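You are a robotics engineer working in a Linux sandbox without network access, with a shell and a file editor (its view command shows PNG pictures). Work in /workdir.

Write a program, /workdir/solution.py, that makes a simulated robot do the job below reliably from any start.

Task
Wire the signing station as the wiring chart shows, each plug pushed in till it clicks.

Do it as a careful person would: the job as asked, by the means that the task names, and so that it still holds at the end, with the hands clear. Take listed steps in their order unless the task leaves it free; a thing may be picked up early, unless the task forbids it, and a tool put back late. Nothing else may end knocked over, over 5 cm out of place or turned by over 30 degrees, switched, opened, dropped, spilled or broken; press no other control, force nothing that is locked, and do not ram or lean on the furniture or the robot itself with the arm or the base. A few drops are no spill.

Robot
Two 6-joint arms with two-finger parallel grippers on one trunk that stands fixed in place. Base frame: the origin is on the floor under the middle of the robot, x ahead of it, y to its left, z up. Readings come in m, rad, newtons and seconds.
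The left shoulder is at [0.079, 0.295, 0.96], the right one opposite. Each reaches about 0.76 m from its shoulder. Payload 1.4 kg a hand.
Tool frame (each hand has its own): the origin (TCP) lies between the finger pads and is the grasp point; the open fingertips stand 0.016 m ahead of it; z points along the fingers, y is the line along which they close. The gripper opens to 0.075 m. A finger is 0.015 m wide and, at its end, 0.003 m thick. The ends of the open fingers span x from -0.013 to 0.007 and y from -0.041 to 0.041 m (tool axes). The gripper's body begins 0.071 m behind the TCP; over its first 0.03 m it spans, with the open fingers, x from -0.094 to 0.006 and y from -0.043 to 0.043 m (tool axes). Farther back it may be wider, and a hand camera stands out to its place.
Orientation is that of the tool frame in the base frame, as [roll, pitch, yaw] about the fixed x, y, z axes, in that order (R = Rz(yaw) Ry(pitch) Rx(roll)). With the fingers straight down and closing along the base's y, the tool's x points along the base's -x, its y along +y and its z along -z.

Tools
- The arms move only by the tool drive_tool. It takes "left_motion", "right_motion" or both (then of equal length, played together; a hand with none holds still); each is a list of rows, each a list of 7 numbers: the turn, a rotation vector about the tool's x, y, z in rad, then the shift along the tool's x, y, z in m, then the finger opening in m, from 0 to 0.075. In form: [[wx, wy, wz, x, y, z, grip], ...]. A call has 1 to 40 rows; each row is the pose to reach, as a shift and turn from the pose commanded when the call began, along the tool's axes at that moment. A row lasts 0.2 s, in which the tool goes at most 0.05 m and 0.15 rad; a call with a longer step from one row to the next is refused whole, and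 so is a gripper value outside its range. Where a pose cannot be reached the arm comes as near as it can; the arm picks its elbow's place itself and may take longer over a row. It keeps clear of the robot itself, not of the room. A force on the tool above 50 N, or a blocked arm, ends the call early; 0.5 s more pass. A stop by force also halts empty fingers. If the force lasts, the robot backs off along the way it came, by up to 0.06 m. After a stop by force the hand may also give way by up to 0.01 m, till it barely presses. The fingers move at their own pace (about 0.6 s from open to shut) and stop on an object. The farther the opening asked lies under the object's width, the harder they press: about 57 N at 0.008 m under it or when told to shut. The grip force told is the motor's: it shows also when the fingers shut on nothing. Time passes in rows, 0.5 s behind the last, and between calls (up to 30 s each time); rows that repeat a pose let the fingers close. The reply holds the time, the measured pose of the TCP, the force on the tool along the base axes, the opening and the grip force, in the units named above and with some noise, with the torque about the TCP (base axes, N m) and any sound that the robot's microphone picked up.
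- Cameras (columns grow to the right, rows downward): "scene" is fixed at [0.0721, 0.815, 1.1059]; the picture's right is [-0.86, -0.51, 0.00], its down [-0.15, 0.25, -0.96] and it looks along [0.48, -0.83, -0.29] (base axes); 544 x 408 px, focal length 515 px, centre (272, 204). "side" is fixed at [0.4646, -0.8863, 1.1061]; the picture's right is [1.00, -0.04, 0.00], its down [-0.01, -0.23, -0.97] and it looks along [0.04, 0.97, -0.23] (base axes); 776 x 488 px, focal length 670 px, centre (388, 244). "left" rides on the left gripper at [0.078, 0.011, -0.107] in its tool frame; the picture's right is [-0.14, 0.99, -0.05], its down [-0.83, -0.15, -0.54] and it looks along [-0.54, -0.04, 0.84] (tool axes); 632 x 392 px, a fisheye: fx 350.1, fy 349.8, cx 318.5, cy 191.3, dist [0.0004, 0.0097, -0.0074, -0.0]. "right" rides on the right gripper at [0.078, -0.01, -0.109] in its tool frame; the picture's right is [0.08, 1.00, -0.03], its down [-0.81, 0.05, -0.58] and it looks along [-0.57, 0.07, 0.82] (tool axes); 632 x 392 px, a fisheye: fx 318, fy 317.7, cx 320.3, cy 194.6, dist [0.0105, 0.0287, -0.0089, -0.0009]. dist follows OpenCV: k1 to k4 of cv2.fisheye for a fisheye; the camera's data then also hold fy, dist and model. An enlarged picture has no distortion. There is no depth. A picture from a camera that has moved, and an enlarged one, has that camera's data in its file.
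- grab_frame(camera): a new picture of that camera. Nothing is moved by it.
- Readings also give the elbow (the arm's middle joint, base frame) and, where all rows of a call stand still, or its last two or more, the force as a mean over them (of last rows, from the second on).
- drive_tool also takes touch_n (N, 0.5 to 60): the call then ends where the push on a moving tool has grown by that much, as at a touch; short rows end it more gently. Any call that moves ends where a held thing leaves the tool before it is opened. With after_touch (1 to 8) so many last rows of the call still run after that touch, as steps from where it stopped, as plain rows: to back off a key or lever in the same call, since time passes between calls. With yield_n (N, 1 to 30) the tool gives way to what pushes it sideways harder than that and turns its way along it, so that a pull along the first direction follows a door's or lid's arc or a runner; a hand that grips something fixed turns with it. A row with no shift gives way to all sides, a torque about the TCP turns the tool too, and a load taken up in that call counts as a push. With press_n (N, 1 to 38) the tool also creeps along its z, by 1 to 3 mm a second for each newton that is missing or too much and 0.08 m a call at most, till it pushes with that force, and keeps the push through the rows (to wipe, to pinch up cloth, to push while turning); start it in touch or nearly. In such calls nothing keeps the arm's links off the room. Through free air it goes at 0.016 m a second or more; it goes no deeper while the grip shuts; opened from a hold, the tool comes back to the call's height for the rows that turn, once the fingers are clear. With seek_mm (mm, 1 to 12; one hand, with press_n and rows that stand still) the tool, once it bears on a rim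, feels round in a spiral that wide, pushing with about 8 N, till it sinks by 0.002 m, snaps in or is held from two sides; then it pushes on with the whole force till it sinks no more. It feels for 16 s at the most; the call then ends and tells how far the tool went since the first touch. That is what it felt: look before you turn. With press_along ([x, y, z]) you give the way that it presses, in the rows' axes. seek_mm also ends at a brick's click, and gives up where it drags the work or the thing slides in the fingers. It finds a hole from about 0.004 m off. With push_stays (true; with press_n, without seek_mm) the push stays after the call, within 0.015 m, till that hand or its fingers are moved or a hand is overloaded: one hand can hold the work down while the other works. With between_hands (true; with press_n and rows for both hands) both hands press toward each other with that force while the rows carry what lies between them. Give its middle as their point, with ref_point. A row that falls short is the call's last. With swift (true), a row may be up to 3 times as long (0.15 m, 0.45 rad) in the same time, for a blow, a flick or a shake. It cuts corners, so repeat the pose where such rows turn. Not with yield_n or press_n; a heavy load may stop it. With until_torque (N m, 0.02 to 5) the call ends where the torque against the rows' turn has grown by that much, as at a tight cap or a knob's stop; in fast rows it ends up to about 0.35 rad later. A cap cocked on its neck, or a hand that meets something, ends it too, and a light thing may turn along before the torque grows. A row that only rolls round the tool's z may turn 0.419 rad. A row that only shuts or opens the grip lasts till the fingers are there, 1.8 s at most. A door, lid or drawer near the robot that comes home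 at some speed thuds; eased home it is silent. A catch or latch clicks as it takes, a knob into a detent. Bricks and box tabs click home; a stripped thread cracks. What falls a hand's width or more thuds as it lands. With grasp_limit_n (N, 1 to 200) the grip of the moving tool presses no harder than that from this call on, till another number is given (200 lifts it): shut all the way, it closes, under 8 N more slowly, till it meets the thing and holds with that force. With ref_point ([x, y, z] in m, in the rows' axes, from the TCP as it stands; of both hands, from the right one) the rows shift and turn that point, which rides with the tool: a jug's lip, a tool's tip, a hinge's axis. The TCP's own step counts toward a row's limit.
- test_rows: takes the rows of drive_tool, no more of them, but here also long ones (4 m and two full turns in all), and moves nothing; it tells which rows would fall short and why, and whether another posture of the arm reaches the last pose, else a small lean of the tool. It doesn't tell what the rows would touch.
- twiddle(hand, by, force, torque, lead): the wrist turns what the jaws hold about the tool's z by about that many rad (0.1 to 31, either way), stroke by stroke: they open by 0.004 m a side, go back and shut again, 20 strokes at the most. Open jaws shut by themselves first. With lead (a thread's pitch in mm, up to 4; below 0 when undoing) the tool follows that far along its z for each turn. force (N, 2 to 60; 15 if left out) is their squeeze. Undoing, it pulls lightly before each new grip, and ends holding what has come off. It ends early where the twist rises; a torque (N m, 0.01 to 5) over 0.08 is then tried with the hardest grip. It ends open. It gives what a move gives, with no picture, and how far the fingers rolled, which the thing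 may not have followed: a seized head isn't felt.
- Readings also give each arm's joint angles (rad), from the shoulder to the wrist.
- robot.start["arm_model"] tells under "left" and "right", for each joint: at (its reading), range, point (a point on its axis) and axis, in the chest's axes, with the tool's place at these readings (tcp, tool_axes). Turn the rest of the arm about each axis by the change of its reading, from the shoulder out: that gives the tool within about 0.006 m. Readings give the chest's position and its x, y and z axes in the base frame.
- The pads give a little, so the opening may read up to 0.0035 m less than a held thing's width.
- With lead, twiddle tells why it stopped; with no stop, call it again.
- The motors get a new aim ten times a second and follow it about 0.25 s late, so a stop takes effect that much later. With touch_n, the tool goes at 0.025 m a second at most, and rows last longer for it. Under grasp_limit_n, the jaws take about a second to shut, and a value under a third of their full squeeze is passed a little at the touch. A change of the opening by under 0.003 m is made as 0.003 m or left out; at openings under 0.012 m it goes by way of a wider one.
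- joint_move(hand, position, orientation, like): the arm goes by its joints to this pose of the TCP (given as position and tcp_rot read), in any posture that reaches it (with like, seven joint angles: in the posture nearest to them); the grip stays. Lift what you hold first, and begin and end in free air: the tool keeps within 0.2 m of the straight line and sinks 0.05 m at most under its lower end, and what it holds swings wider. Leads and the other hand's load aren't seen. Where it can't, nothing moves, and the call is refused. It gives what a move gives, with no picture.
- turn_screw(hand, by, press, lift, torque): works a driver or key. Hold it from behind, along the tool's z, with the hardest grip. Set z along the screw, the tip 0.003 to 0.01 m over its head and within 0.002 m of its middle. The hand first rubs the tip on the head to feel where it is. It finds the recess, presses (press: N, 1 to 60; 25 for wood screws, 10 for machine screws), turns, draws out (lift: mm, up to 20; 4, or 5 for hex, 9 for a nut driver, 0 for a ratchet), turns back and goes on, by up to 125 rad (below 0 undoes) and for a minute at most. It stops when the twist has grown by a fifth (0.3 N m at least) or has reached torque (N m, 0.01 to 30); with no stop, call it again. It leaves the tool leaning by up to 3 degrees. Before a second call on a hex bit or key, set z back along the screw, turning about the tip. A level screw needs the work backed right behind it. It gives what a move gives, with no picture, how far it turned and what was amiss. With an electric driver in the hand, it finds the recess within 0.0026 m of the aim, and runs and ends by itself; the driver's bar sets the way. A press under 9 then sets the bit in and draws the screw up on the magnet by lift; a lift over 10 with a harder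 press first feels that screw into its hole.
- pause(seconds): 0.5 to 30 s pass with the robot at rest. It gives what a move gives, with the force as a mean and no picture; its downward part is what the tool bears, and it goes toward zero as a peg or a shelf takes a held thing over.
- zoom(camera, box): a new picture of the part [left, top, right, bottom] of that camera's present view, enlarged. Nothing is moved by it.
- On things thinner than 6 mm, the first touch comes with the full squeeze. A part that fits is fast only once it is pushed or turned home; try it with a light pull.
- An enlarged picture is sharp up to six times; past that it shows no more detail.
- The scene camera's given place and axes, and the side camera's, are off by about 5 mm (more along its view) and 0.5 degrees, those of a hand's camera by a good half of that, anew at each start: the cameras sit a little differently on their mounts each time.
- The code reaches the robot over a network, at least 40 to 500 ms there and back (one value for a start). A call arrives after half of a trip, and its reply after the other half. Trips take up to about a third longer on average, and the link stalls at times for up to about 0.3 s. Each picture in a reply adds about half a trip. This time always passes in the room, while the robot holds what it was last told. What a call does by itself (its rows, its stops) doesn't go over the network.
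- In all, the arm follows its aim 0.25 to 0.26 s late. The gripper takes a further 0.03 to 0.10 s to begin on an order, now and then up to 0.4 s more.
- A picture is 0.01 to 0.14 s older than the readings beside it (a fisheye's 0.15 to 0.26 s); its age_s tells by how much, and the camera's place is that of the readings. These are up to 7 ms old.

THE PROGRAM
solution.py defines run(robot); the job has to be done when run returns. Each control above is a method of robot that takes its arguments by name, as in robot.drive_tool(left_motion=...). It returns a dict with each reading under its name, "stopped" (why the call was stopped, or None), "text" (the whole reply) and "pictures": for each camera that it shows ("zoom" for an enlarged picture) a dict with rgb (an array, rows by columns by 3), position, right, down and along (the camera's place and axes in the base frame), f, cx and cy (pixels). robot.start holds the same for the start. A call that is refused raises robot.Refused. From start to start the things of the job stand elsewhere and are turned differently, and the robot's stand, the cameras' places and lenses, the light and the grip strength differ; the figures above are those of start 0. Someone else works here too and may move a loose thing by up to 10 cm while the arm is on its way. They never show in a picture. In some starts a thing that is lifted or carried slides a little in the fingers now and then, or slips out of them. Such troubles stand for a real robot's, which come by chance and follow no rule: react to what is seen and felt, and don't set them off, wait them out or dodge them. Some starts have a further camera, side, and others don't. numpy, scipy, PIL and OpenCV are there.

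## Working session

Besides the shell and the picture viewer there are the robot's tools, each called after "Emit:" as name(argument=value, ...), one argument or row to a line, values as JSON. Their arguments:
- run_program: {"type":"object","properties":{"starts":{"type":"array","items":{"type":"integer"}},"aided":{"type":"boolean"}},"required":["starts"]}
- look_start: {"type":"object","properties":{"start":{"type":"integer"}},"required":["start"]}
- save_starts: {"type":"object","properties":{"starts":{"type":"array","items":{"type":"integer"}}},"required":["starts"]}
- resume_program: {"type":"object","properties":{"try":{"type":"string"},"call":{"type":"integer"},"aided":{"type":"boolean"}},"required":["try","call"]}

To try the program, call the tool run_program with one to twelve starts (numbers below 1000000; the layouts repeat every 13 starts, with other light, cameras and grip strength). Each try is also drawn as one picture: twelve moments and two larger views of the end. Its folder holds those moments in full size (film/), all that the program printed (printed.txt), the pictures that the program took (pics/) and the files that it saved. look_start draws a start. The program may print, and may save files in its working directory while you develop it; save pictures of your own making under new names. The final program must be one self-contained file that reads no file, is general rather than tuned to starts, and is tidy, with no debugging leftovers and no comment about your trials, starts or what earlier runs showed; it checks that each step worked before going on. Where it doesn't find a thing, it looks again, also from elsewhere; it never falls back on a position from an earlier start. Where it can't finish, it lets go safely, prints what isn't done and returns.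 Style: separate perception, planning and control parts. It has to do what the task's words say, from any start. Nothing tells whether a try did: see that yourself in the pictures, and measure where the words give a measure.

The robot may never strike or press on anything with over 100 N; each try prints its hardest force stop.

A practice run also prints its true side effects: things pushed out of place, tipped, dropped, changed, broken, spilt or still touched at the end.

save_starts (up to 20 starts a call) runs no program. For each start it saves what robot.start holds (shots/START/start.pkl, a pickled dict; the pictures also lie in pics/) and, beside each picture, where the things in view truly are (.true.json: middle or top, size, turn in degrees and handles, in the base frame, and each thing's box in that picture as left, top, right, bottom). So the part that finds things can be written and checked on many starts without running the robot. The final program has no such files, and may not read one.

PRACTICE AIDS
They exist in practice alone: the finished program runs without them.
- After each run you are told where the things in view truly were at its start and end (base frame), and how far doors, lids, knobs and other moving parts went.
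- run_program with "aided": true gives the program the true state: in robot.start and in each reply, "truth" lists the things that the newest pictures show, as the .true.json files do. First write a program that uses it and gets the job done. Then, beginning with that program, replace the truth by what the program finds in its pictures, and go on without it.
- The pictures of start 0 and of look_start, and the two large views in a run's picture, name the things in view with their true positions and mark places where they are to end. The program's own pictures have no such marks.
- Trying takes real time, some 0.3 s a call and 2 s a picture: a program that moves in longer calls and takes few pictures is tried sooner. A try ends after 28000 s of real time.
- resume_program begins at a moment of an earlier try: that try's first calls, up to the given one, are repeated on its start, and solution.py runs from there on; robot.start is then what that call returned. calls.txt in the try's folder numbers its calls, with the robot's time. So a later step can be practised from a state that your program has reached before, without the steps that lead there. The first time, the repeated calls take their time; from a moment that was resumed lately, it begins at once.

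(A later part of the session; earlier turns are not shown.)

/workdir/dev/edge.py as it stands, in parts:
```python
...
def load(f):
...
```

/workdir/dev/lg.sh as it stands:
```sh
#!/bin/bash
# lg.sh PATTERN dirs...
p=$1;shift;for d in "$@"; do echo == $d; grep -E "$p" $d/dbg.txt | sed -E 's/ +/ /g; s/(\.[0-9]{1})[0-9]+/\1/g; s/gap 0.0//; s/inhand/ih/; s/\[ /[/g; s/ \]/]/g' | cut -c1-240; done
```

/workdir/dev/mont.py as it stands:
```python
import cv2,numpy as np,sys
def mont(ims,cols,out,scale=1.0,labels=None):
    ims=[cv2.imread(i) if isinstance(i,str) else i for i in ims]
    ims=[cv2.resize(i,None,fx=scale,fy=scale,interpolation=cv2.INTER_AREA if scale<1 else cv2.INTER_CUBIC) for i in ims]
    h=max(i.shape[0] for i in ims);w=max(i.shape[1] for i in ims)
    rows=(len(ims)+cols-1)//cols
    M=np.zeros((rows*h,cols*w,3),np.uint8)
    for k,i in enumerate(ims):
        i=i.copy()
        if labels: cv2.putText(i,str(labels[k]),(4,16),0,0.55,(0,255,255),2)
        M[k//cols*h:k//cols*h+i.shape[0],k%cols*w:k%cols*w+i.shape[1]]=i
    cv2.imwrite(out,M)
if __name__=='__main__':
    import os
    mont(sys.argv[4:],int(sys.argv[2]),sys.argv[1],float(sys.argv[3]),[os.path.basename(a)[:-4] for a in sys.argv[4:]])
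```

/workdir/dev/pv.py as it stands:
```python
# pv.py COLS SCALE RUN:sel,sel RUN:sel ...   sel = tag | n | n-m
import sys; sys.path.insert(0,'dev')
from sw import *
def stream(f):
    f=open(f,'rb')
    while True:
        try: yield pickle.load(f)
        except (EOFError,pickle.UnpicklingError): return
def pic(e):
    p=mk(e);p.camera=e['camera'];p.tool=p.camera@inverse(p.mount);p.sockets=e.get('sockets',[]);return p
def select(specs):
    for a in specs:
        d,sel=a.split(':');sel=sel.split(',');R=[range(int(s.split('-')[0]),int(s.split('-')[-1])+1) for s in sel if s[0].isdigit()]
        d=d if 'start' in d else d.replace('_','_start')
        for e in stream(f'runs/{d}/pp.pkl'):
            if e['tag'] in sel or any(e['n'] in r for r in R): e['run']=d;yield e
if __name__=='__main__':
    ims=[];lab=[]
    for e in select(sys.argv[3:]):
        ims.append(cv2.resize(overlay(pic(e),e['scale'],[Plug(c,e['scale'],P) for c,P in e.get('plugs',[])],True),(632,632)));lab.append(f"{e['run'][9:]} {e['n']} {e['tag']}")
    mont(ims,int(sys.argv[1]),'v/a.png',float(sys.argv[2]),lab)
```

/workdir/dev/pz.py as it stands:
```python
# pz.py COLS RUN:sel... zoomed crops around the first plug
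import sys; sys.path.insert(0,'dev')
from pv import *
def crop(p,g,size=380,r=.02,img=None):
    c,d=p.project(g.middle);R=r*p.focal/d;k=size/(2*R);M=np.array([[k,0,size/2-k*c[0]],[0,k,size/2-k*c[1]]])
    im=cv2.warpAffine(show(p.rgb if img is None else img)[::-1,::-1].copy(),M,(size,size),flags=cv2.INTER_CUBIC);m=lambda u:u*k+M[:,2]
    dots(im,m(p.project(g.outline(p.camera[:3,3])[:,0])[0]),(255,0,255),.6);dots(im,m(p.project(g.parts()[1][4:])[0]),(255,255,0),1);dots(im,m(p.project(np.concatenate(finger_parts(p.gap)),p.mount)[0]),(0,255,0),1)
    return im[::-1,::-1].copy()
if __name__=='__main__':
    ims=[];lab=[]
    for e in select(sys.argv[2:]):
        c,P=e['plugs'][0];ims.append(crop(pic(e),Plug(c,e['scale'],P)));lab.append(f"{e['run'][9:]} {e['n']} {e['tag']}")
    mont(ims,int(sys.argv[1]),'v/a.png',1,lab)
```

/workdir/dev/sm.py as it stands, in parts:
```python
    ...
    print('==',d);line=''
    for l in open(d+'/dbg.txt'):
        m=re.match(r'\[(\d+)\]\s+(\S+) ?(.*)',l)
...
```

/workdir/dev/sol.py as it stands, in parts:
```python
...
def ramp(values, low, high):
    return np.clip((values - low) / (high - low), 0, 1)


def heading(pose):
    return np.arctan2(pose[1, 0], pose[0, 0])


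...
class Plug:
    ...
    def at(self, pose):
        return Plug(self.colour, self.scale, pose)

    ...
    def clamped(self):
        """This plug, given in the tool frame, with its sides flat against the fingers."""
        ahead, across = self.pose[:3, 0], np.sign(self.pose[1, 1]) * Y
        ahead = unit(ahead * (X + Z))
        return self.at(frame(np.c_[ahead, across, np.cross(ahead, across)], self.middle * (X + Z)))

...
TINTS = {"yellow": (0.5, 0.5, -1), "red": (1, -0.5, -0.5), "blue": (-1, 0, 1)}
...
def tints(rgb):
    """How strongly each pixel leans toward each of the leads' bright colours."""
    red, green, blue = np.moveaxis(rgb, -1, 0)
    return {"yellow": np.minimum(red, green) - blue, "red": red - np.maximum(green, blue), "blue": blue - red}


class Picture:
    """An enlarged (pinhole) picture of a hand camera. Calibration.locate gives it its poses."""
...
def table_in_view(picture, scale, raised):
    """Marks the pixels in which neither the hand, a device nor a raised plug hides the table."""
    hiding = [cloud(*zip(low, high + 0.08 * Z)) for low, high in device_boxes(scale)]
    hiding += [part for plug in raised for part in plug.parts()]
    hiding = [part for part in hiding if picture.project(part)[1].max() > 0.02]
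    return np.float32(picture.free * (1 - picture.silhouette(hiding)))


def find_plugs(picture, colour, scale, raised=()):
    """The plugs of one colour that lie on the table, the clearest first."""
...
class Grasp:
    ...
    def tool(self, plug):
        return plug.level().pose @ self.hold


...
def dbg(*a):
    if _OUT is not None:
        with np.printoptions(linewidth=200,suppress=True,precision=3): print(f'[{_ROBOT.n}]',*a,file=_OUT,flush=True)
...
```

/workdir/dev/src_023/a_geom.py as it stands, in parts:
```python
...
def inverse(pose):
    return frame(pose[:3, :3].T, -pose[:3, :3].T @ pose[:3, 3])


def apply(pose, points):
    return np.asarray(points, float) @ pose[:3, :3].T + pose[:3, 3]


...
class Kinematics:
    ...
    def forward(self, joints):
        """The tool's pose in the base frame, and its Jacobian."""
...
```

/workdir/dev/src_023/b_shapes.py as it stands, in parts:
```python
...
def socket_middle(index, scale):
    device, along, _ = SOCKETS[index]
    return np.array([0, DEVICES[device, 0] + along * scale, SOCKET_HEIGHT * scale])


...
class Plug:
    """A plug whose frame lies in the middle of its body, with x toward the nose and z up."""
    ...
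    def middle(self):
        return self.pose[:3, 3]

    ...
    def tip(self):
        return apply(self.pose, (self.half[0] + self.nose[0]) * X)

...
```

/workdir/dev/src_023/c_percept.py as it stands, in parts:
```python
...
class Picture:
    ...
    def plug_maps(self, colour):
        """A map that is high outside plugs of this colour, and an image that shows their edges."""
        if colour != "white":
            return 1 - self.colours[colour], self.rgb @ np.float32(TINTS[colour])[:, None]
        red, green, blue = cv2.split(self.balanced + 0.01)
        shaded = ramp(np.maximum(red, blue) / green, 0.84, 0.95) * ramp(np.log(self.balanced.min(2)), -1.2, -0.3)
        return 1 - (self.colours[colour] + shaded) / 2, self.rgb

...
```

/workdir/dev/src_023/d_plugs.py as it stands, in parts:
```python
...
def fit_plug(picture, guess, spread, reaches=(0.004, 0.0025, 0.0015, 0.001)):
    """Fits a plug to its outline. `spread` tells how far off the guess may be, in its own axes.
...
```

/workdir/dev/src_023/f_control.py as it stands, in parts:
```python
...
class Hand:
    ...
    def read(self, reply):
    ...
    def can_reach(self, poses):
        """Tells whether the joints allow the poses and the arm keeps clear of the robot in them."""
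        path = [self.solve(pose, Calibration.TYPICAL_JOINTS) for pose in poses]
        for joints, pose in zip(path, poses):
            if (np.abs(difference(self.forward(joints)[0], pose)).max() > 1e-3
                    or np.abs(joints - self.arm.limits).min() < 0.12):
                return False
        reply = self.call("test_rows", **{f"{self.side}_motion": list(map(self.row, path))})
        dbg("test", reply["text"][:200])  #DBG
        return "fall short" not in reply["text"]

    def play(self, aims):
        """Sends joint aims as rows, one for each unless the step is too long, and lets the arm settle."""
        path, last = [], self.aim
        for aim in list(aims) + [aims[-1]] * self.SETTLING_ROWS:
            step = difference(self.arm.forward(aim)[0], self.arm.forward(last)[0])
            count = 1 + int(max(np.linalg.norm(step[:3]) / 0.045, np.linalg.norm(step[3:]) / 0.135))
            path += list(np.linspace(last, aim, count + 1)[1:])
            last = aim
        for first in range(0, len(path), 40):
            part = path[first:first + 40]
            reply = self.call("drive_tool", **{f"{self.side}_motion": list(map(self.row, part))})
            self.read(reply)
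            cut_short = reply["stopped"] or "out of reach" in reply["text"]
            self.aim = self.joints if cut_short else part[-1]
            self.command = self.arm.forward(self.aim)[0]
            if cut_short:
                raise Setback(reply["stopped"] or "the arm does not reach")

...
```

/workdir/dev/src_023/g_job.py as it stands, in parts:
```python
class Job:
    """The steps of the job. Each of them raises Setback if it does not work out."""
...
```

View /workdir/v/a.png

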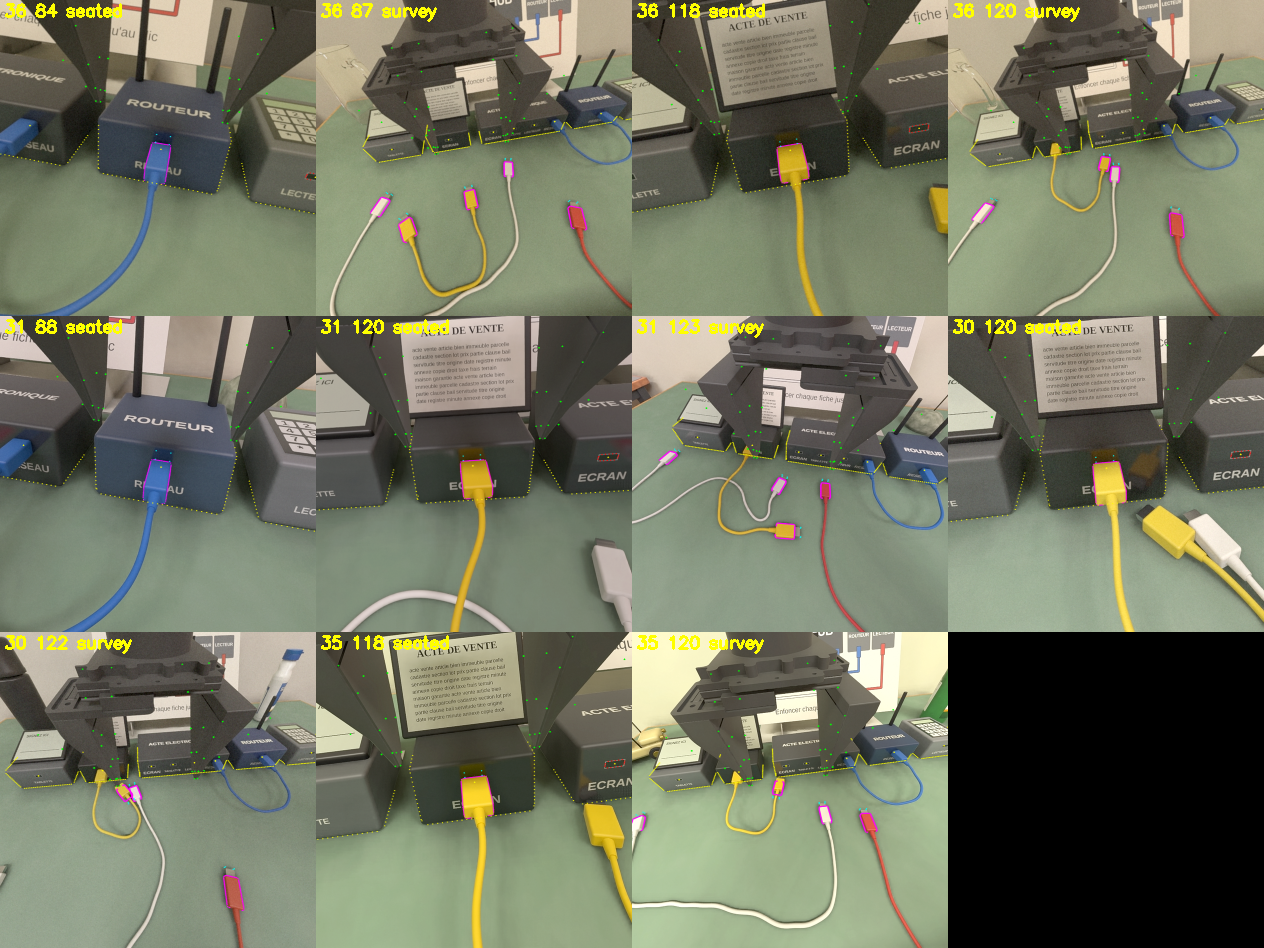

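```bash
cd /workdir && export OMP_NUM_THREADS=1 OPENBLAS_NUM_THREADS=1; cat > dev/rr.py <<'E'
import sys,re,collections; sys.path.insert(0,'dev')
from pv import *
for d in sys.argv[1:]:
    L=list(stream(f'{d}/log.pkl'));C=collections.Counter()
    for n,(name,kw,r) in enumerate(L[1:],1):
        if name=='test_rows' and 'fall short' in r['text']: C[re.sub(r'-?\d+\.\d+','#',r['text'])[:260]]+=1
        elif name=='drive_tool' and 'out of reach' in r['text']: print(d,n,len(list(kw.values())[0]),{k:v for k,v in r.items() if 'reach' in k},r['right_position'],r['right_joint angles'])
    for k,v in C.most_common(3): print(d[-7:],v,k)
E
python dev/rr.py runs/023_start31 runs/023_start36 runs/023_start30 | cut -c1-520
```

```text
runs/023_start31 435 19 {'right hand out of reach, approached as far as the arm can': "row 15 (row 15: the arm would meet the robot's body; short by 0.015 m and 0.0 rad)"} [0.2292, -0.3462, 0.8041] [-0.18, -0.154, 0.0, 2.716, 0.442, 1.88, 1.009]
runs/023_start31 1526 19 {'right hand out of reach, approached as far as the arm can': "row 14 (row 14: the arm would meet the robot's body; short by 0.012 m and 0.0 rad)"} [0.2253, -0.3443, 0.8137] [-0.169, -0.199, 0.0, 2.7, 0.515, 1.887, 1.018]
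start31 714 right hand would fall short: row 1, 2 (row 1: the arm would meet the robot's body; short by # m and # rad; another posture of the arm reaches the last pose)
start31 90 right hand would fall short: row 1 (row 1: the arm would meet the robot's body; short by # m and # rad; another posture of the arm reaches the last pose)
start31 60 right hand would fall short: row 1, 2 (row 1: the arm would meet the robot's body; short by # m and # rad; no clear posture reaches the last pose from here; it does with the tool turned by [#, #, #] rad about the base axes)
runs/023_start36 207 11 {'right hand out of reach, approached as far as the arm can': "row 6 (row 6: the arm would meet the robot's body; short by 0.004 m and 0.0 rad)"} [0.3002, -0.0772, 0.7776] [0.766, 0.415, 0.0, 2.19, 0.312, 1.796, 0.813]
start36 16 left hand would fall short: row 1, 2 (row 1: the arm would meet the other arm; short by # m and # rad; no clear posture reaches the last pose from here)
start36 15 right hand would fall short: row 1 (row 1: the arm would meet the robot's body; short by # m and # rad; another posture of the arm reaches the last pose)
start36 1 left hand would fall short: row 1, 2 (row 1: the arm would meet the robot's body; short by # m and # rad; another posture of the arm reaches the last pose)
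start30 33 left hand would fall short: row 1, 2 (row 1: the arm would meet the robot's body; short by # m and # rad; another posture of the arm reaches the last pose)
start30 24 left hand would fall short: row 1 (row 1: the arm would meet the robot's body; short by # m and # rad; another posture of the arm reaches the last pose)
start30 1 left hand would fall short: row 2 (row 2: the arm would meet the other arm; short by # m and # rad; another posture of the arm reaches the last pose)
```

```bash
cd /workdir && export OMP_NUM_THREADS=1 OPENBLAS_NUM_THREADS=1; cat > dev/en.py <<'E'
# en.py [-a] dirs : state before and after each entry attempt (only plugs with a miss unless -a)
import sys,re
A='-a' in sys.argv
def f(l,k):
    return ' '.join('%5.1f'%float(x) for x in re.search(k+r' \[([^\]]*)\]',l).group(1).split())
for d in [a for a in sys.argv[1:] if a!='-a']:
    L=open(d+'/dbg.txt').read().split('\n');out=[];
    for i,l in enumerate(L+['] WIRE x x x']):
        if '] WIRE' in l:
            if out and (A or any('MISS' in o for o in out)): print(d[-7:],head);print('\n'.join(out))
            out=[];head=' '.join(l.split()[2:5])
        if re.search(r'\] PUSH 1\b',l) and i+8<len(L):
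            b=next(j for j in range(i,0,-1) if 'HELD' in L[j]);a=next((j for j in range(i,len(L)) if 'HELD' in L[j]),b)
            rim=lambda j:re.search(r'm\d+\.\d (\[[^\]]*\])',L[j-1]).group(1).replace(', ','')
            out.append(f"{L[b].split()[0]} {f(L[b],'tip')} rpy{f(L[b],'rpy')} {rim(b):6} ->{f(L[a],'tip')} {rim(a):6}"+(' MISS' if 'MISSED' in L[a+1] else ''))
E
python dev/en.py runs/022_* runs/023_start{28,37}; python dev/en.py runs/023_start{31,36} | grep -A2 red
```

```text
start26 white 3 left
[289]  -3.1   0.1  -0.5 rpy  0.0  -0.7  -0.4 [3]    ->  0.2  -2.6  -5.5 [3]    MISS
[301]  -0.7   0.0   1.0 rpy  0.1   0.3  -0.0 []     ->  8.6  -0.2   0.8 []    
start27 yellow 2 left
[176]  -2.5  -0.1  -0.4 rpy -0.0  -0.1   0.0 [234]  ->  1.1  -2.8  -5.5 [234]  MISS
[188]  -3.4   0.2   0.5 rpy  0.1   0.0   0.1 [234]  ->  0.9  -3.0  -6.1 [234]  MISS
[204]  -2.6  -0.5  -1.8 rpy -0.2  -0.1   0.1 [234]  ->  0.8  -4.4  -7.4 [234]  MISS
[222]  -2.0   0.3   0.6 rpy -0.0   0.0  -0.1 [234]  ->  3.9   0.1   0.4 [34]  
start27 white 3 left
[366]  -2.8   0.5  -0.0 rpy  0.2   0.1   0.0 [3]    ->  2.0   0.1   1.4 [3]    MISS
[394]  -5.1   0.5   0.1 rpy  0.3   0.6  -0.1 [3]    ->  1.9   0.2   1.1 []     MISS
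[430]  -3.8   0.8  -0.1 rpy -0.0   0.2  -0.2 [3]    ->  1.8   0.3   1.3 []     MISS
start28 blue 5 right
[64]  -3.1   0.2  -0.3 rpy  0.1   0.2   0.2 [345]  ->  0.9   2.4  -4.7 [345]  MISS
[76]  -2.3   0.1   1.3 rpy -0.1  -0.0   0.2 [34]   ->  7.4   0.1   0.5 [34]  
start28 yellow 2 right
[187]  -3.5   0.5  -0.4 rpy -0.1  -0.0  -0.0 [234]  ->  1.1   2.1  -8.4 [23]   MISS
[199]  -2.3  -0.3   0.6 rpy  0.2  -0.1   0.2 [234]  ->  1.0   2.8  -4.9 [23]   MISS
[215]  -1.9  -0.4  -2.3 rpy  0.1   0.0   0.0 [234]  ->  4.0   0.1   0.5 [34]  
start28 white 3 right
[359]  -3.2  -0.6  -0.6 rpy  0.4  -0.2  -0.0 [3]    -> -0.4   2.2  -6.4 [3]    MISS
[381]  -2.7   0.1   1.0 rpy  0.0  -0.1  -0.0 [3]    -> -0.1   1.9  -4.4 [3]    MISS
[399]  -2.8  -0.4  -1.8 rpy  0.3   0.1   0.0 [3]    -> -0.7   2.2 -10.2 [3]    MISS
[415]  -1.9   1.1   0.4 rpy -0.1   0.1   0.0 [3]    -> -0.4   2.9  -5.6 [3]    MISS
[439]  -3.2  -1.6  -0.8 rpy -0.1  -0.1   0.2 [3]    ->  3.4  -0.5   1.9 []    
start37 yellow 2 left
[102]  -3.0  -0.3  -0.6 rpy -0.1   0.3  -0.0 [234]  ->  1.6  -2.9  -4.8 [234]  MISS
[116]  -1.6  -0.0   0.9 rpy -0.0   0.0   0.3 [234]  ->  1.4  -2.1  -4.4 [234]  MISS
[128]  -2.3   0.2  -1.2 rpy -0.2   0.1  -0.0 [234]  ->  5.0   0.0   0.2 [34]  
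start31 red 4 right
[243]  -2.8  -0.2  -0.7 rpy -0.1   0.4  -0.1 [34]   ->  1.2   3.4  -0.6 [3]    MISS
[261]  -3.5  -0.6   0.2 rpy -0.1  -0.1   0.0 [34]   ->  4.2   0.2   0.5 [3]   
--
start36 red 4 right
[250]  -3.2   0.7  -0.7 rpy  0.3   0.4   0.0 [34]   ->  0.4   1.3  -4.1 [34]   MISS
[264]  -2.4  -0.3   1.1 rpy -0.1   0.1   0.1 [34]   ->  3.7   0.2   0.8 [3]   
```

```bash
cd /workdir && export OMP_NUM_THREADS=1 OPENBLAS_NUM_THREADS=1; cat dev/sw.py | head -30; cat > dev/en2.py <<'E'
# en2.py dirs -> dev/entries.pkl : kinematic path of the tip in each entry
import sys,re; sys.path.insert(0,'dev')
from pv import *
class R:
    def __init__(s,st): s.start=st
out=[]
for d in sys.argv[1:]:
    L=list(stream(f'{d}/log.pkl'));T=open(d+'/dbg.txt').read().split('\n');job=Job(R(L[0]))
    ns=[int(l[1:l.index(']')]) for l in T if re.search(r'\] PUSH 1\b',l)];ms=[int(l[1:l.index(']')]) for l in T if 'MISSED' in l]
    E={}
    for e in stream(f'{d}/pp.pkl'):
        e.pop('data');E[e['n']]=e
    for n in ns:
        e=E[n-1];job.calibration.state=e['state'];h=job.hands[e['side']=='right'];c,P=e['plugs'][0];g=Plug(c,e['scale'],P);tool=e['camera']@inverse(e['mount']);tip=apply(inverse(tool),g.tip)
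        k=min(range(8),key=lambda k:abs(socket_middle(k,e['scale'])[1]-g.tip[1]));m=socket_middle(k,e['scale'])
        na=min(x for x in E if x>n);path=[];J=[];F=[]
        for j in [n-2]+list(range(n,na)):
            h.read(L[j][2]);path.append(apply(h.pose,tip));J.append(h.joints);F.append(h.force)
        path=np.array(path)-path[0]+g.tip-m;c,P=E[na]['plugs'][0]
        pose,jac=h.forward(J[0]);r=pose[:3,:3]@tip
        out.append(dict(d=d[-2:],n=n,k=k,side=e['side'],path=path*1e3,J=np.array(J),F=np.array(F),miss=na in ms,after=(Plug(c,e['scale'],P).tip-m)*1e3,jac=jac[:3]+np.cross(jac[3:].T,r).T))
pickle.dump(out,open('dev/entries.pkl','wb'))
E
python dev/en2.py runs/022_* runs/023_* && python - <<'E'
import pickle,numpy as np
np.set_printoptions(precision=1,suppress=True,linewidth=200)
O=pickle.load(open('dev/entries.pkl','rb'))
f=lambda p:'|'.join(' '.join('%4.1f'%x for x in v) for v in p)
for o in O:
    if o['miss'] and not (o['d'] in('31','36') and o['k']==3): print(o['d'],o['n'],o['k'],o['side'][0],f(o['path']))
for s in ('left','right'):
  for ks in ((0,1),(2,3,4,5),(6,7)):
    P=np.array([o['path'] for o in O if not o['miss'] and o['side']==s and o['k'] in ks])
    if len(P): print(s,ks,len(P),'\n  mean',f(P.mean(0)),'\n  std ',f(P.std(0)))
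E
```

```text
import sys,pickle,time,json; sys.path.insert(0,'/workdir/dev')
from sol import *
from mont import mont
np.set_printoptions(linewidth=200,suppress=True,precision=3)
def swload(s):
    st,PP,state=pickle.load(open(f'/workdir/runs/008_start{s}/sweep.pkl','rb'))
    return st,PP,state
def show(rgb,g=.7): return (255*(np.asarray(rgb)[::-1,::-1,::-1]/255.)**g).astype(np.uint8).copy()
def mk(p,mount=None): return Picture(p['data'],p['side'],p['joints'],p['gap'],p['mount'] if mount is None else mount)
def dots(im,u,c,r=1):
    for a in u: cv2.circle(im,tuple((np.clip(a,-99,2999)*8).round().astype(int)),int(r*8),c,-1,cv2.LINE_AA,3)
def overlay(p,scale=None,plugs=(),fingers=False,k=1):
    im=show(p.rgb)[::-1,::-1].copy()
    if k>1: im=cv2.resize(im,None,fx=k,fy=k,interpolation=cv2.INTER_CUBIC)
    m=lambda u:(u+.5)*k-.5
    if scale:
        u,d=p.project(station_outline(p.camera[:3,3],scale)[:,0]);dots(im,m(u[d>.03]),(0,255,255),.6)
        u,d=p.project(np.array([socket_middle(k,scale) for k in range(8)]));dots(im,m(u[d>.03]),(0,255,255))
        for o,a in dict(p.sockets).values(): dots(im,m(a),(0,0,255),.6)
    for g in plugs: dots(im,m(p.project(g.outline(p.camera[:3,3])[:,0])[0]),(255,0,255),.5);dots(im,m(p.project(g.parts()[1][4:])[0]),(255,255,0),.7)
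    if fingers: dots(im,m(p.project(np.concatenate(finger_parts(p.gap)),p.mount)[0]),(0,255,0),1)
    return im[::-1,::-1].copy()
def truth(s):
    import glob
    o={}
    for f in glob.glob(f'/workdir/shots/{s}/pics/*.true.json'):
        for t in json.load(open(f))['things']:
            if t['name'].endswith('plug'): o[tuple(t['centre'])]=t
    return list(o.values())
def oldload(f):
26 290 3 l -3.1  0.1 -0.5| 0.6 -2.2  1.7| 1.0 -2.2  1.8| 2.0 -1.9  2.1| 3.2 -2.7 -3.1| 0.8 -2.5 -4.7
27 177 2 l -2.5 -0.1 -0.4| 1.3 -1.5  0.7| 1.8 -1.1  0.9| 2.8 -0.8  1.0| 4.2 -1.3 -3.5| 1.6 -2.5 -4.8
27 189 2 l -3.4  0.2  0.5| 1.1 -2.0  2.3| 1.7 -2.0  2.0| 2.5 -1.5  2.5| 4.5 -1.4 -4.1| 1.4 -2.6 -5.2
27 205 2 l -2.6 -0.5 -1.8| 1.2 -3.0  0.7| 1.8 -2.8  0.5| 2.6 -2.8  0.2| 4.1 -2.9 -5.2| 1.6 -3.9 -6.7
27 367 3 l -2.8  0.5 -0.0|-0.9  1.4  0.0| 0.2  1.3  0.3| 1.2  2.0  0.4| 4.9  1.7  1.1| 2.2  0.3 -0.2
27 395 3 l -5.1  0.5  0.1|-2.0  0.6  1.5| 0.1  1.8  1.6| 1.1  1.9  1.7| 5.2  1.7  2.8| 2.2  0.0  1.3
27 431 3 l -3.8  0.8 -0.1|-0.9  1.5  1.3| 0.0  2.1  1.4| 1.3  2.6  1.6| 5.2  2.0  2.5| 2.6  0.2  1.4
28 65 5 r -3.1  0.2 -0.3| 1.7  1.8  1.7| 2.1  2.2 -0.4| 2.8  1.8 -0.0| 4.1  2.2 -4.5| 1.5  2.5 -4.4
28 188 2 r -3.5  0.5 -0.4| 1.5  1.9  1.5| 2.0  1.7  1.6| 3.0  1.3  1.6| 4.2  1.1 -7.9| 1.6  1.9 -8.0
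28 200 2 r -2.3 -0.3  0.6| 1.0  2.3  2.1| 1.6  2.2  2.1| 2.5  2.0  2.5| 3.7  1.6 -6.7| 1.2  2.3 -4.5
28 360 3 r -3.2 -0.6 -0.6| 0.2  1.6  1.3| 0.6  1.7  1.0| 1.6  1.7  1.3| 2.5  1.4 -5.5| 0.3  1.8 -5.8
28 382 3 r -2.7  0.1  1.0| 0.2  1.3  1.5| 0.9  1.4  1.5| 1.8  1.1  1.7| 2.8  1.4 -5.1| 0.3  1.7 -3.8
28 400 3 r -2.8 -0.4 -1.8| 0.0  1.2 -0.9| 0.6  1.4 -1.1| 1.2  1.2 -1.1| 2.6  1.4 -10.4| 0.1  1.6 -9.7
28 416 3 r -1.9  1.1  0.4| 0.2  2.1  1.0| 0.6  1.8  1.0| 1.5  1.7  1.4| 2.7  1.8 -5.0| 0.4  2.0 -4.8
31 244 4 r -2.8 -0.2 -0.7| 1.4  3.1  1.6| 2.2  2.3  1.6| 2.9  1.9  1.8| 4.2  1.5  0.4| 1.7  2.9 -0.5
36 251 4 r -3.2  0.7 -0.7| 1.3  1.9  2.3| 1.7  2.0  1.8| 2.4  1.9  1.3| 3.4  1.5 -2.9| 0.9  1.9 -3.9
37 103 2 l -3.1 -0.3 -0.6| 2.1 -1.7  2.0| 2.6 -2.1  1.0| 3.2 -2.3  1.1| 4.3 -2.6 -3.4| 2.0 -2.4 -4.6
37 117 2 l -1.6 -0.0  0.9| 1.9 -1.6  3.0| 2.3 -2.0  1.8| 3.1 -2.2  2.4| 4.2 -2.3 -2.6| 1.9 -1.8 -3.9
left (0, 1) 26 
  mean -2.1 -0.1 -0.6| 0.9 -0.1  0.9| 2.0 -0.1  1.1| 3.4 -0.1  1.3| 7.3  0.3  1.9| 5.2  0.3  0.7 
  std   0.6  0.3  0.4| 0.9  0.5  0.6| 0.7  0.4  0.5| 0.9  0.4  0.4| 2.2  0.7  0.4| 2.2  0.7  0.4
left (2, 3, 4, 5) 27 
  mean -2.1 -0.1 -0.4| 0.4 -0.0  1.0| 2.1  0.1  1.1| 3.7  0.5  1.4| 8.4  1.1  2.1| 5.9 -0.1  0.9 
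  std   0.7  0.3  0.5| 0.8  0.7  0.8| 1.2  0.6  0.6| 1.5  0.6  0.6| 3.0  0.7  0.6| 2.9  0.3  0.5
right (2, 3, 4, 5) 26 
  mean -2.2  0.1 -0.3| 0.9 -0.1  1.2| 2.3 -0.3  1.3| 3.8 -0.5  1.5| 8.9 -1.1  1.6| 6.3  0.5  0.7 
  std   0.6  0.6  0.7| 0.8  0.9  1.0| 1.0  0.8  0.9| 1.5  0.8  0.7| 3.3  1.0  1.5| 3.3  0.8  1.3
right (6, 7) 26 
  mean -2.0  0.0 -0.4| 0.9 -0.0  1.3| 3.1 -0.1  1.7| 4.6 -0.2  1.7| 9.8 -0.2  2.0| 7.6  1.1  0.9 
  std   0.7  0.4  0.4| 1.1  0.6  0.9| 0.7  0.5  1.3| 0.9  0.5  0.9| 2.3  1.0  0.6| 2.1  0.8  0.6
```

```bash
cd /workdir && export OMP_NUM_THREADS=1 OPENBLAS_NUM_THREADS=1; python dev/pz.py 4 023_35:120,126,129-131 023_30:122,128 023_28:30-32 023_27:141; python dev/pz.py 4 023_35:120,126,129-131 023_30:122,128 023_28:30-32 ; dev/lg.sh '^\[(129|131|133)\] TAKE' runs/023_start35;  dev/lg.sh '^\[(2.|3[012])\] +(TAKE|HELD)' runs/023_start28 | cut -c1-140
```

```text
== runs/023_start35
[129] TAKE 40 1.0 miss [0.1 2.5 -2.4] at [-25.8 92.0 5.1] [0.2 -0.2 -16.1] [0.5 0.9 0.8]
[131] TAKE 12 1.0 miss [0.7 2.4 0.5] at [-25.9 92.1 5.2] [0.4 -0.1 -16.0] [1.4 -0.4 1.3]
[133] TAKE 0 0.9 miss [-0.5 2.8 0.0] at [-25.8 92.0 5.1] [0.5 -0.1 -15.8] [-0.3 0.1 1.3]
== runs/023_start28
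[21] TAKE 40 1.0 miss [-0.3 6.8 0.1] at [-41.0 -206.5 6.4] [0.2 0.5 -44.3] [-0.6 -0.0 0.9]
[23] TAKE 13 0.9 miss [1.0 0.1 0.6] at [-41.4 -206.2 6.6] [0.1 0.4 -44.1] [1.0 1.3 1.7]
[25] TAKE 0 1.0 miss [1.8 1.4 1.3] at [-41.5 -206.3 6.8] [-0.3 0.2 -44.3] [-0.3 0.7 1.6]
[27] TAKE 0 1.0 miss [1.9 1.0 0.2] at [-41.4 -206.4 6.8] [-0.3 0.2 -44.2] [-0.6 -0.2 0.7]
[30] HELD 0.9 tip [-23.3 -41.0 -9.7] rpy [-0.9 0.9 -44.1] ih [-3.0 -0.0 -0.0 -0.2 0.4 -0.0] kin [-22.7 -40.8 -9.5] F [0.1 0.6 -1.4]
[32] HELD 0.9 tip [-28.9 -0.5 10.9] rpy [-0.1 -18.1 -0.1] ih [-3.9 -0.0 3.5 -0.0 -18.5 -0.2] kin [-29.0 -0.4 11.0] F [1.1 1.5 -1.2]Traceback (most recent call last):
  File "/workdir/dev/pz.py", line 11, in <module>
    for e in select(sys.argv[2:]):
             ~~~~~~^^^^^^^^^^^^^^
  File "/workdir/dev/pv.py", line 15, in select
    for e in stream(f'runs/{d}/pp.pkl'):
             ~~~~~~^^^^^^^^^^^^^^^^^^^^
  File "/workdir/dev/pv.py", line 5, in stream
    f=open(f,'rb')
FileNotFoundError: [Errno 2] No such file or directory: 'runs/023_start27/pp.pkl'
```

View /workdir/v/a.png

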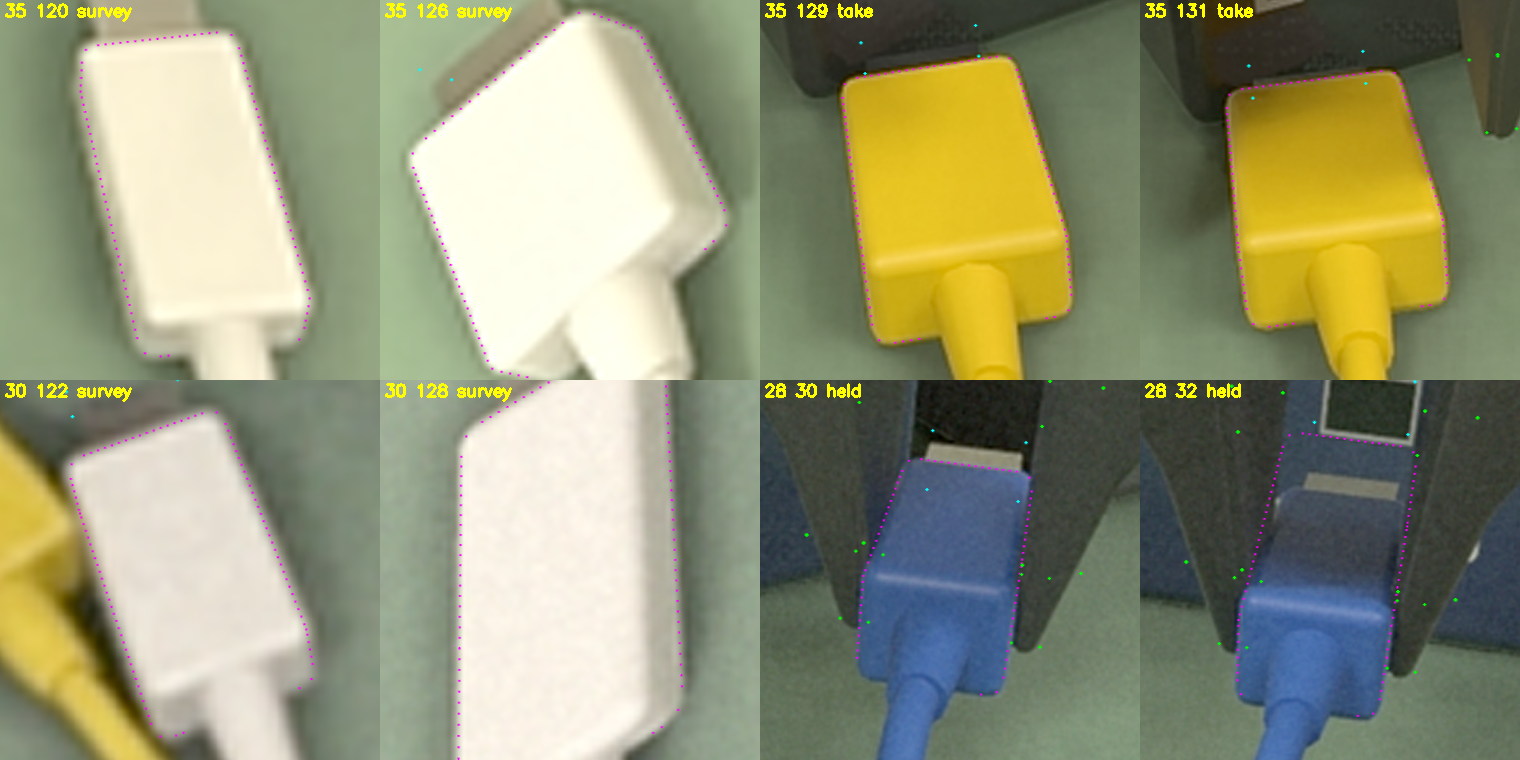

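```bash
cd /workdir && export OMP_NUM_THREADS=1 OPENBLAS_NUM_THREADS=1; cat > dev/sl.py <<'E'
# sl.py dirs : jumps of the in-hand pose, and the lowest fits
import sys,re,numpy as np,collections
np.set_printoptions(precision=1,suppress=True,linewidth=200)
F=collections.defaultdict(list)
for d in sys.argv[1:]:
    last=None
    for l in open(d+'/dbg.txt'):
        if '] WIRE' in l: last=None;w=' '.join(l.split()[2:4]);i=0;pushed=False
        if '] PUSH' in l: pushed=True
        if 'HELD' in l and not pushed:
            v=np.array(re.search(r'inhand \[([^\]]*)\]',l).group(1).split(),float);f=float(l.split()[2]);F[w].append(f);i+=1
            if last is None: last=v*[1,0,0,0,0,0];lim=2.5
            else: lim=1
            if np.abs(v-last)[:3].max()>lim or abs(v-last)[4]>2.5: print(d[-2:],l.split()[0],w,i,f,(v-last)[[0,2,4]])
            last=v
for k,v in F.items(): print(k,np.percentile(v,[0,5,50])*100,end='; ')
E
python dev/sl.py runs/022_* runs/023_*; grep -h REPLY runs/02[23]_*/dbg.txt | grep -v "{'heard': 'snap'}" | cut -c1-150; grep -c snap runs/023_start31/dbg.txt;  dev/lg.sh '^\[1(3[5-9].|40.)\] +(HELD|PUSH [sw][019]|SEATED)|^\[14[2-9].\] (WIRE|SEAT|SURV|SETB)' runs/023_start31 | sed -E 's/ih .*F/F/' | cut -c1-100 | tail -32
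```

```text
27 [287] red 4 1 1.0 [ 0.  -0.5  6.4]
28 [32] blue 6 2 0.94 [ -0.9   3.6 -19. ]
28 [105] blue 6 2 0.74 [ -0.9   2.4 -10. ]
28 [107] blue 6 3 1.0 [-0.4 -1.7 10.8]
28 [319] white 0 4 0.86 [ 0.   0.4 -2.7]
31 [204] yellow 2 1 0.98 [ 0.  -3.2  1.2]
31 [1108] white 0 2 0.92 [ 0.3  1.  -6.1]
31 [1110] white 0 3 0.85 [-0.2 -0.6  3.4]
31 [1283] white 3 1 0.97 [ 0.   0.8 10.4]
31 [1441] white 3 1 1.0 [ 0.   0.8 14.6]
34 [126] yellow 2 1 1.0 [ 0.  -0.6 -8.4]
34 [264] white 3 1 1.0 [ 0.  -0.4  9.2]
36 [240] red 4 1 0.98 [ 0.   0.7 -4.4]
36 [455] white 3 2 0.93 [ 0.3  0.8 -4.8]
36 [457] white 3 3 0.86 [-0.3 -1.   5. ]
blue 5 [ 58.   77.5 100. ]; blue 6 [ 60.   69.2 100. ]; yellow 1 [ 91.   97.5 100. ]; yellow 2 [ 95.  95. 100.]; red 4 [ 89.   97.5 100. ]; red 7 [ 95.  97. 100.]; white 0 [ 68.  81. 100.]; white 3 [71. 86. 94.]; [435] REPLY drive_tool {'right hand out of reach, approached as far as the arm can': "row 15 (row 15: the arm would meet the robot's body; short by 0.
[1526] REPLY drive_tool {'right hand out of reach, approached as far as the arm can': "row 14 (row 14: the arm would meet the robot's body; short by 0
[207] REPLY drive_tool {'right hand out of reach, approached as far as the arm can': "row 6 (row 6: the arm would meet the robot's body; short by 0.00
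17
[1379] HELD 0.8 tip [4.6 4.1 -6.3] rpy [-0.4 0.5 1.6] F [-2.8 0.2 -0.8]
[1380] PUSH s0 12.1 [-23.4 -2.2 -1.]
[1381] PUSH w1 10.9 [-17.9 4.4 6.3]
[1382] PUSH s1 12.2 [-21.1 3.3 3.5]
[1397] PUSH w9 11.3 [-18.4 4.4 5.2]
[1398] PUSH s9 12.4 [-21.2 4.8 4.7]
[1400] HELD 1.0 tip [5.4 2.3 -8.3] rpy [-1.1 1.8 1.1] F [-2.5 1.7 2.2]
[1404] SEATED 3 0.3 None
[1404] SEATED 3 0.2 None
[1406] SEATED 3 0.3 None
[1406] SEATED 3 0.3 None
[1408] SEATED 3 0.3 None
[1408] SEATED 3 0.1 None
[1420] SURVEY white [] 0
[1423] SURVEY white [] 1
[1425] SURVEY white [(array([-0.0 , 0.0]), np.float64(-0.2))] 1
[1426] WIRE white 3 right [-0.0 0.0 0.0] play 4.0 cost -0.4
[1464] SEATED 3 0.9 (array([0.1, 2.6, 0.3]), array([-0.9, -0.7, -1.1]))
[1467] SEATED 0 0.9 (array([-0.2, -0.1, 0.2]), array([1.1, -1.2, 0.1]))
[1469] SEATED 1 0.9 (array([-1.0, -1.3, 0.1]), array([0.1, -0.1 , 4.4]))
[1472] SEATED 2 0.9 (array([-2.0, -0.1, 0.2]), array([-0.1, -2.0, 4.4]))
[1474] SEATED 3 0.9 (array([0.0, 1.0, 0.3]), array([-1.2, -0.7, -1.0]))
[1476] SEATED 4 1.0 (array([-0.2, 0.2 , 0.1]), array([-0.6, -0.7, 0.4]))
[1478] SEATED 5 1.0 (array([0.2, 0.4, 0.1]), array([-0.4, -0.3, 0.3]))
[1480] SEATED 6 0.9 (array([-0.0, -0.1, 0.0]), array([0.2, -0.8, 0.4]))
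[1482] SEATED 7 0.0 None
[1482] SEATED 7 0.0 None
[1484] SEATED 7 0.0 None
[1484] SEATED 7 0.0 None
[1486] SEATED 7 0.0 None
[1486] SEATED 7 0.0 None
[1488] SURVEY red [(array([-0.1, -0.3]), np.float64(-0.4))] 1
```

```bash
cd /workdir && export OMP_NUM_THREADS=1 OPENBLAS_NUM_THREADS=1; cat > dev/bm.py <<'E'
import sys,glob; sys.path.insert(0,'dev')
from pz import *
S=[]
for d in sorted(glob.glob('runs/02[23]_*')):
    seq=[]
    for e in stream(d+'/pp.pkl'):
        if e['n']>135: break
        if e['tag']=='held' and e['plugs'][0][0]=='blue': e['run']=d[-2:];seq.append(e)
        elif seq: S.append(seq[:min(4,len(seq)-2)]);seq=[]
pickle.dump(S,open('dev/blue.pkl','wb'))
ims=[];lab=[]
for s in S:
    e=s[-1];p=pic(e);g=Plug('blue',e['scale'],e['plugs'][0][1])
    if g.middle[1]<-.15 or 1:
        f=fit_plug(p,g,(0.0004, 0.001, 0.0005, 0.008, 0.06, 0.008))[1]
        if f<.85: ims.append(np.vstack([crop(p,g,200),crop(p,g,200,img=np.repeat(255*(1-p.plug_maps('blue')[0][...,None]),3,2))]));lab.append(f"{e['run']} {e['n']} {f:.2f}")
mont(ims,6,'v/a.png',1,lab)
E
python dev/bm.py
```

```text
Traceback (most recent call last):
  File "/workdir/dev/bm.py", line 13, in <module>
    e=s[-1];p=pic(e);g=Plug('blue',e['scale'],e['plugs'][0][1])
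      ~^^^^
IndexError: list index out of range
```

View /workdir/v/a.png

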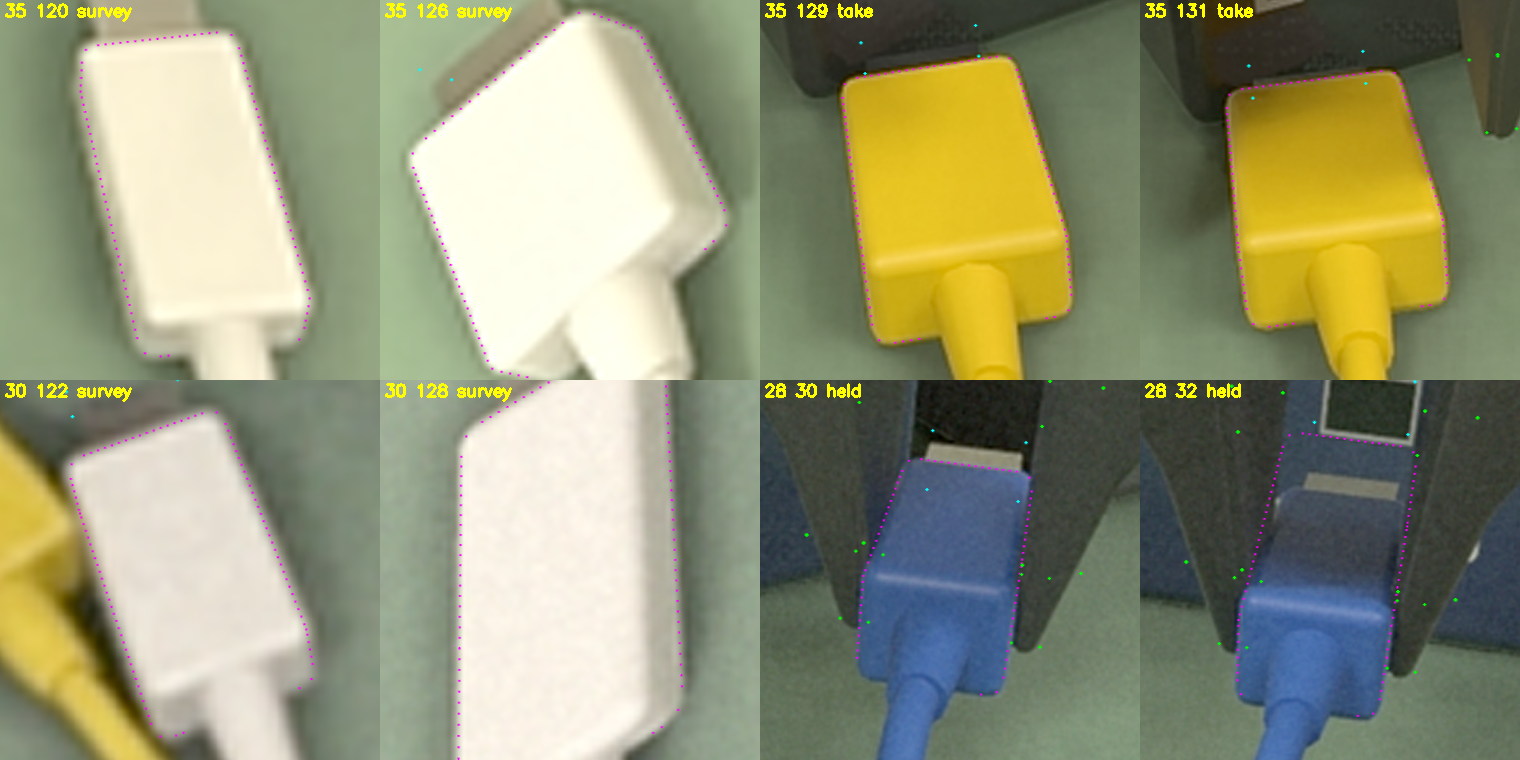

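```bash
cd /workdir && export OMP_NUM_THREADS=1 OPENBLAS_NUM_THREADS=1; rm v/a.png; sed -i 's/seq\[:min(4,len(seq)-2)\]/seq[:max(2,min(4,len(seq)-2))]/' dev/bm.py; python dev/bm.py
```

```text
(no output)
```

View /workdir/v/a.png

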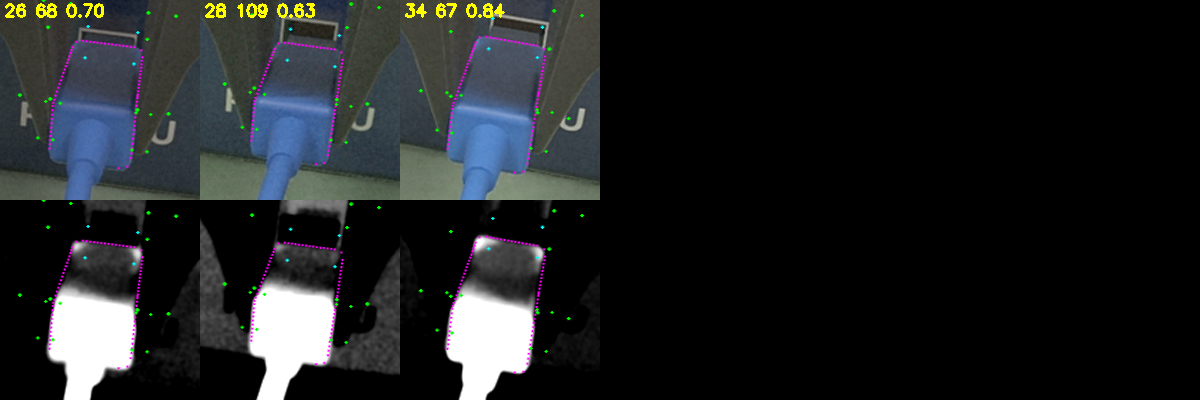

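```bash
cd /workdir && export OMP_NUM_THREADS=1 OPENBLAS_NUM_THREADS=1; cat > dev/bm2.py <<'E'
import sys,glob; sys.path.insert(0,'dev')
from pz import *
S=pickle.load(open('dev/blue.pkl','rb'));old=Picture.plug_maps
PS=[[(e,pic(e)) for e in s] for s in S]
def variant(a,b):
    def pm(self,colour):
        sh=ramp(tints(self.balanced)[colour]/(self.balanced.max(2)+.05),a,b)
        return 1-(self.colours[colour]+sh)/2,self.rgb @ np.float32(TINTS[colour])[:, None]
    return pm
for name,pm in (('old',old),('.12',variant(.12,.35)),('.15',variant(.15,.4)),('.2',variant(.2,.45))):
    Picture.plug_maps=pm;F=[];D=[]
    for s in PS:
        e,p=s[0];ih=Plug('blue',e['scale'],inverse(p.tool)@e['plugs'][0][1]);T=[]
        for e,p in s:
            g,f=fit_plug(p,ih.at(p.tool@ih.clamped().pose),(0.0004, 0.001, 0.0005, 0.008, 0.06, 0.008));F.append(f);T.append(apply(inverse(p.tool@ih.pose),g.tip))
        D+=list(np.array(T[1:])-T[0])
    print(name,np.percentile(F,[0,5,25]),np.abs(D).max(0)*1e3,np.std(D,0)*1e3,np.mean(D,0)*1e3)
E
python dev/bm2.py; cat > dev/fl.py <<'E'
import sys,glob; sys.path.insert(0,'dev')
from pz import *
import sol
f0=sol.fit_plug
def f(p,g,*a):
    r=f0(p,g,*a);print('  cand',g.middle[:2],round(heading(g.pose),2),'->',r[0].middle,round(heading(r[0].pose),2),round(r[1],2));return r
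sol.fit_plug=f;ims=[]
for e in select(['023_35:120','023_30:122']):
    p=pic(e);seated=[Plug(c,e['scale'],P) for c,P in e['seated'].values()];G=find_plugs(p,'yellow',e['scale'],seated);seen=table_in_view(p,e['scale'],seated)
    ims.append(crop(p,G[0],300,.05,img=p.rgb*(.5+.5*seen[...,None])))
mont(ims,2,'v/a.png',1)
E
python dev/fl.py
```

```text
old [0.529 0.63  0.971] [0.064 0.207 0.475] [0.024 0.061 0.135] [-0.015  0.035  0.052]
.12 [0.871 0.94  0.971] [0.086 0.184 3.906] [0.027 0.06  0.73 ] [-0.014  0.035  0.205]
.15 [0.839 0.942 0.971] [0.088 0.183 3.581] [0.027 0.059 0.419] [-0.015  0.036  0.104]
.2 [0.7   0.941 0.977] [0.062 0.183 0.489] [0.025 0.06  0.136] [-0.016  0.036  0.056]
  cand [-0.038  0.094] -3.14 -> [-0.035  0.095  0.005] 2.88 0.55
  cand [-0.044  0.134] -2.83 -> [-0.04   0.135  0.005] -2.52 0.57
```

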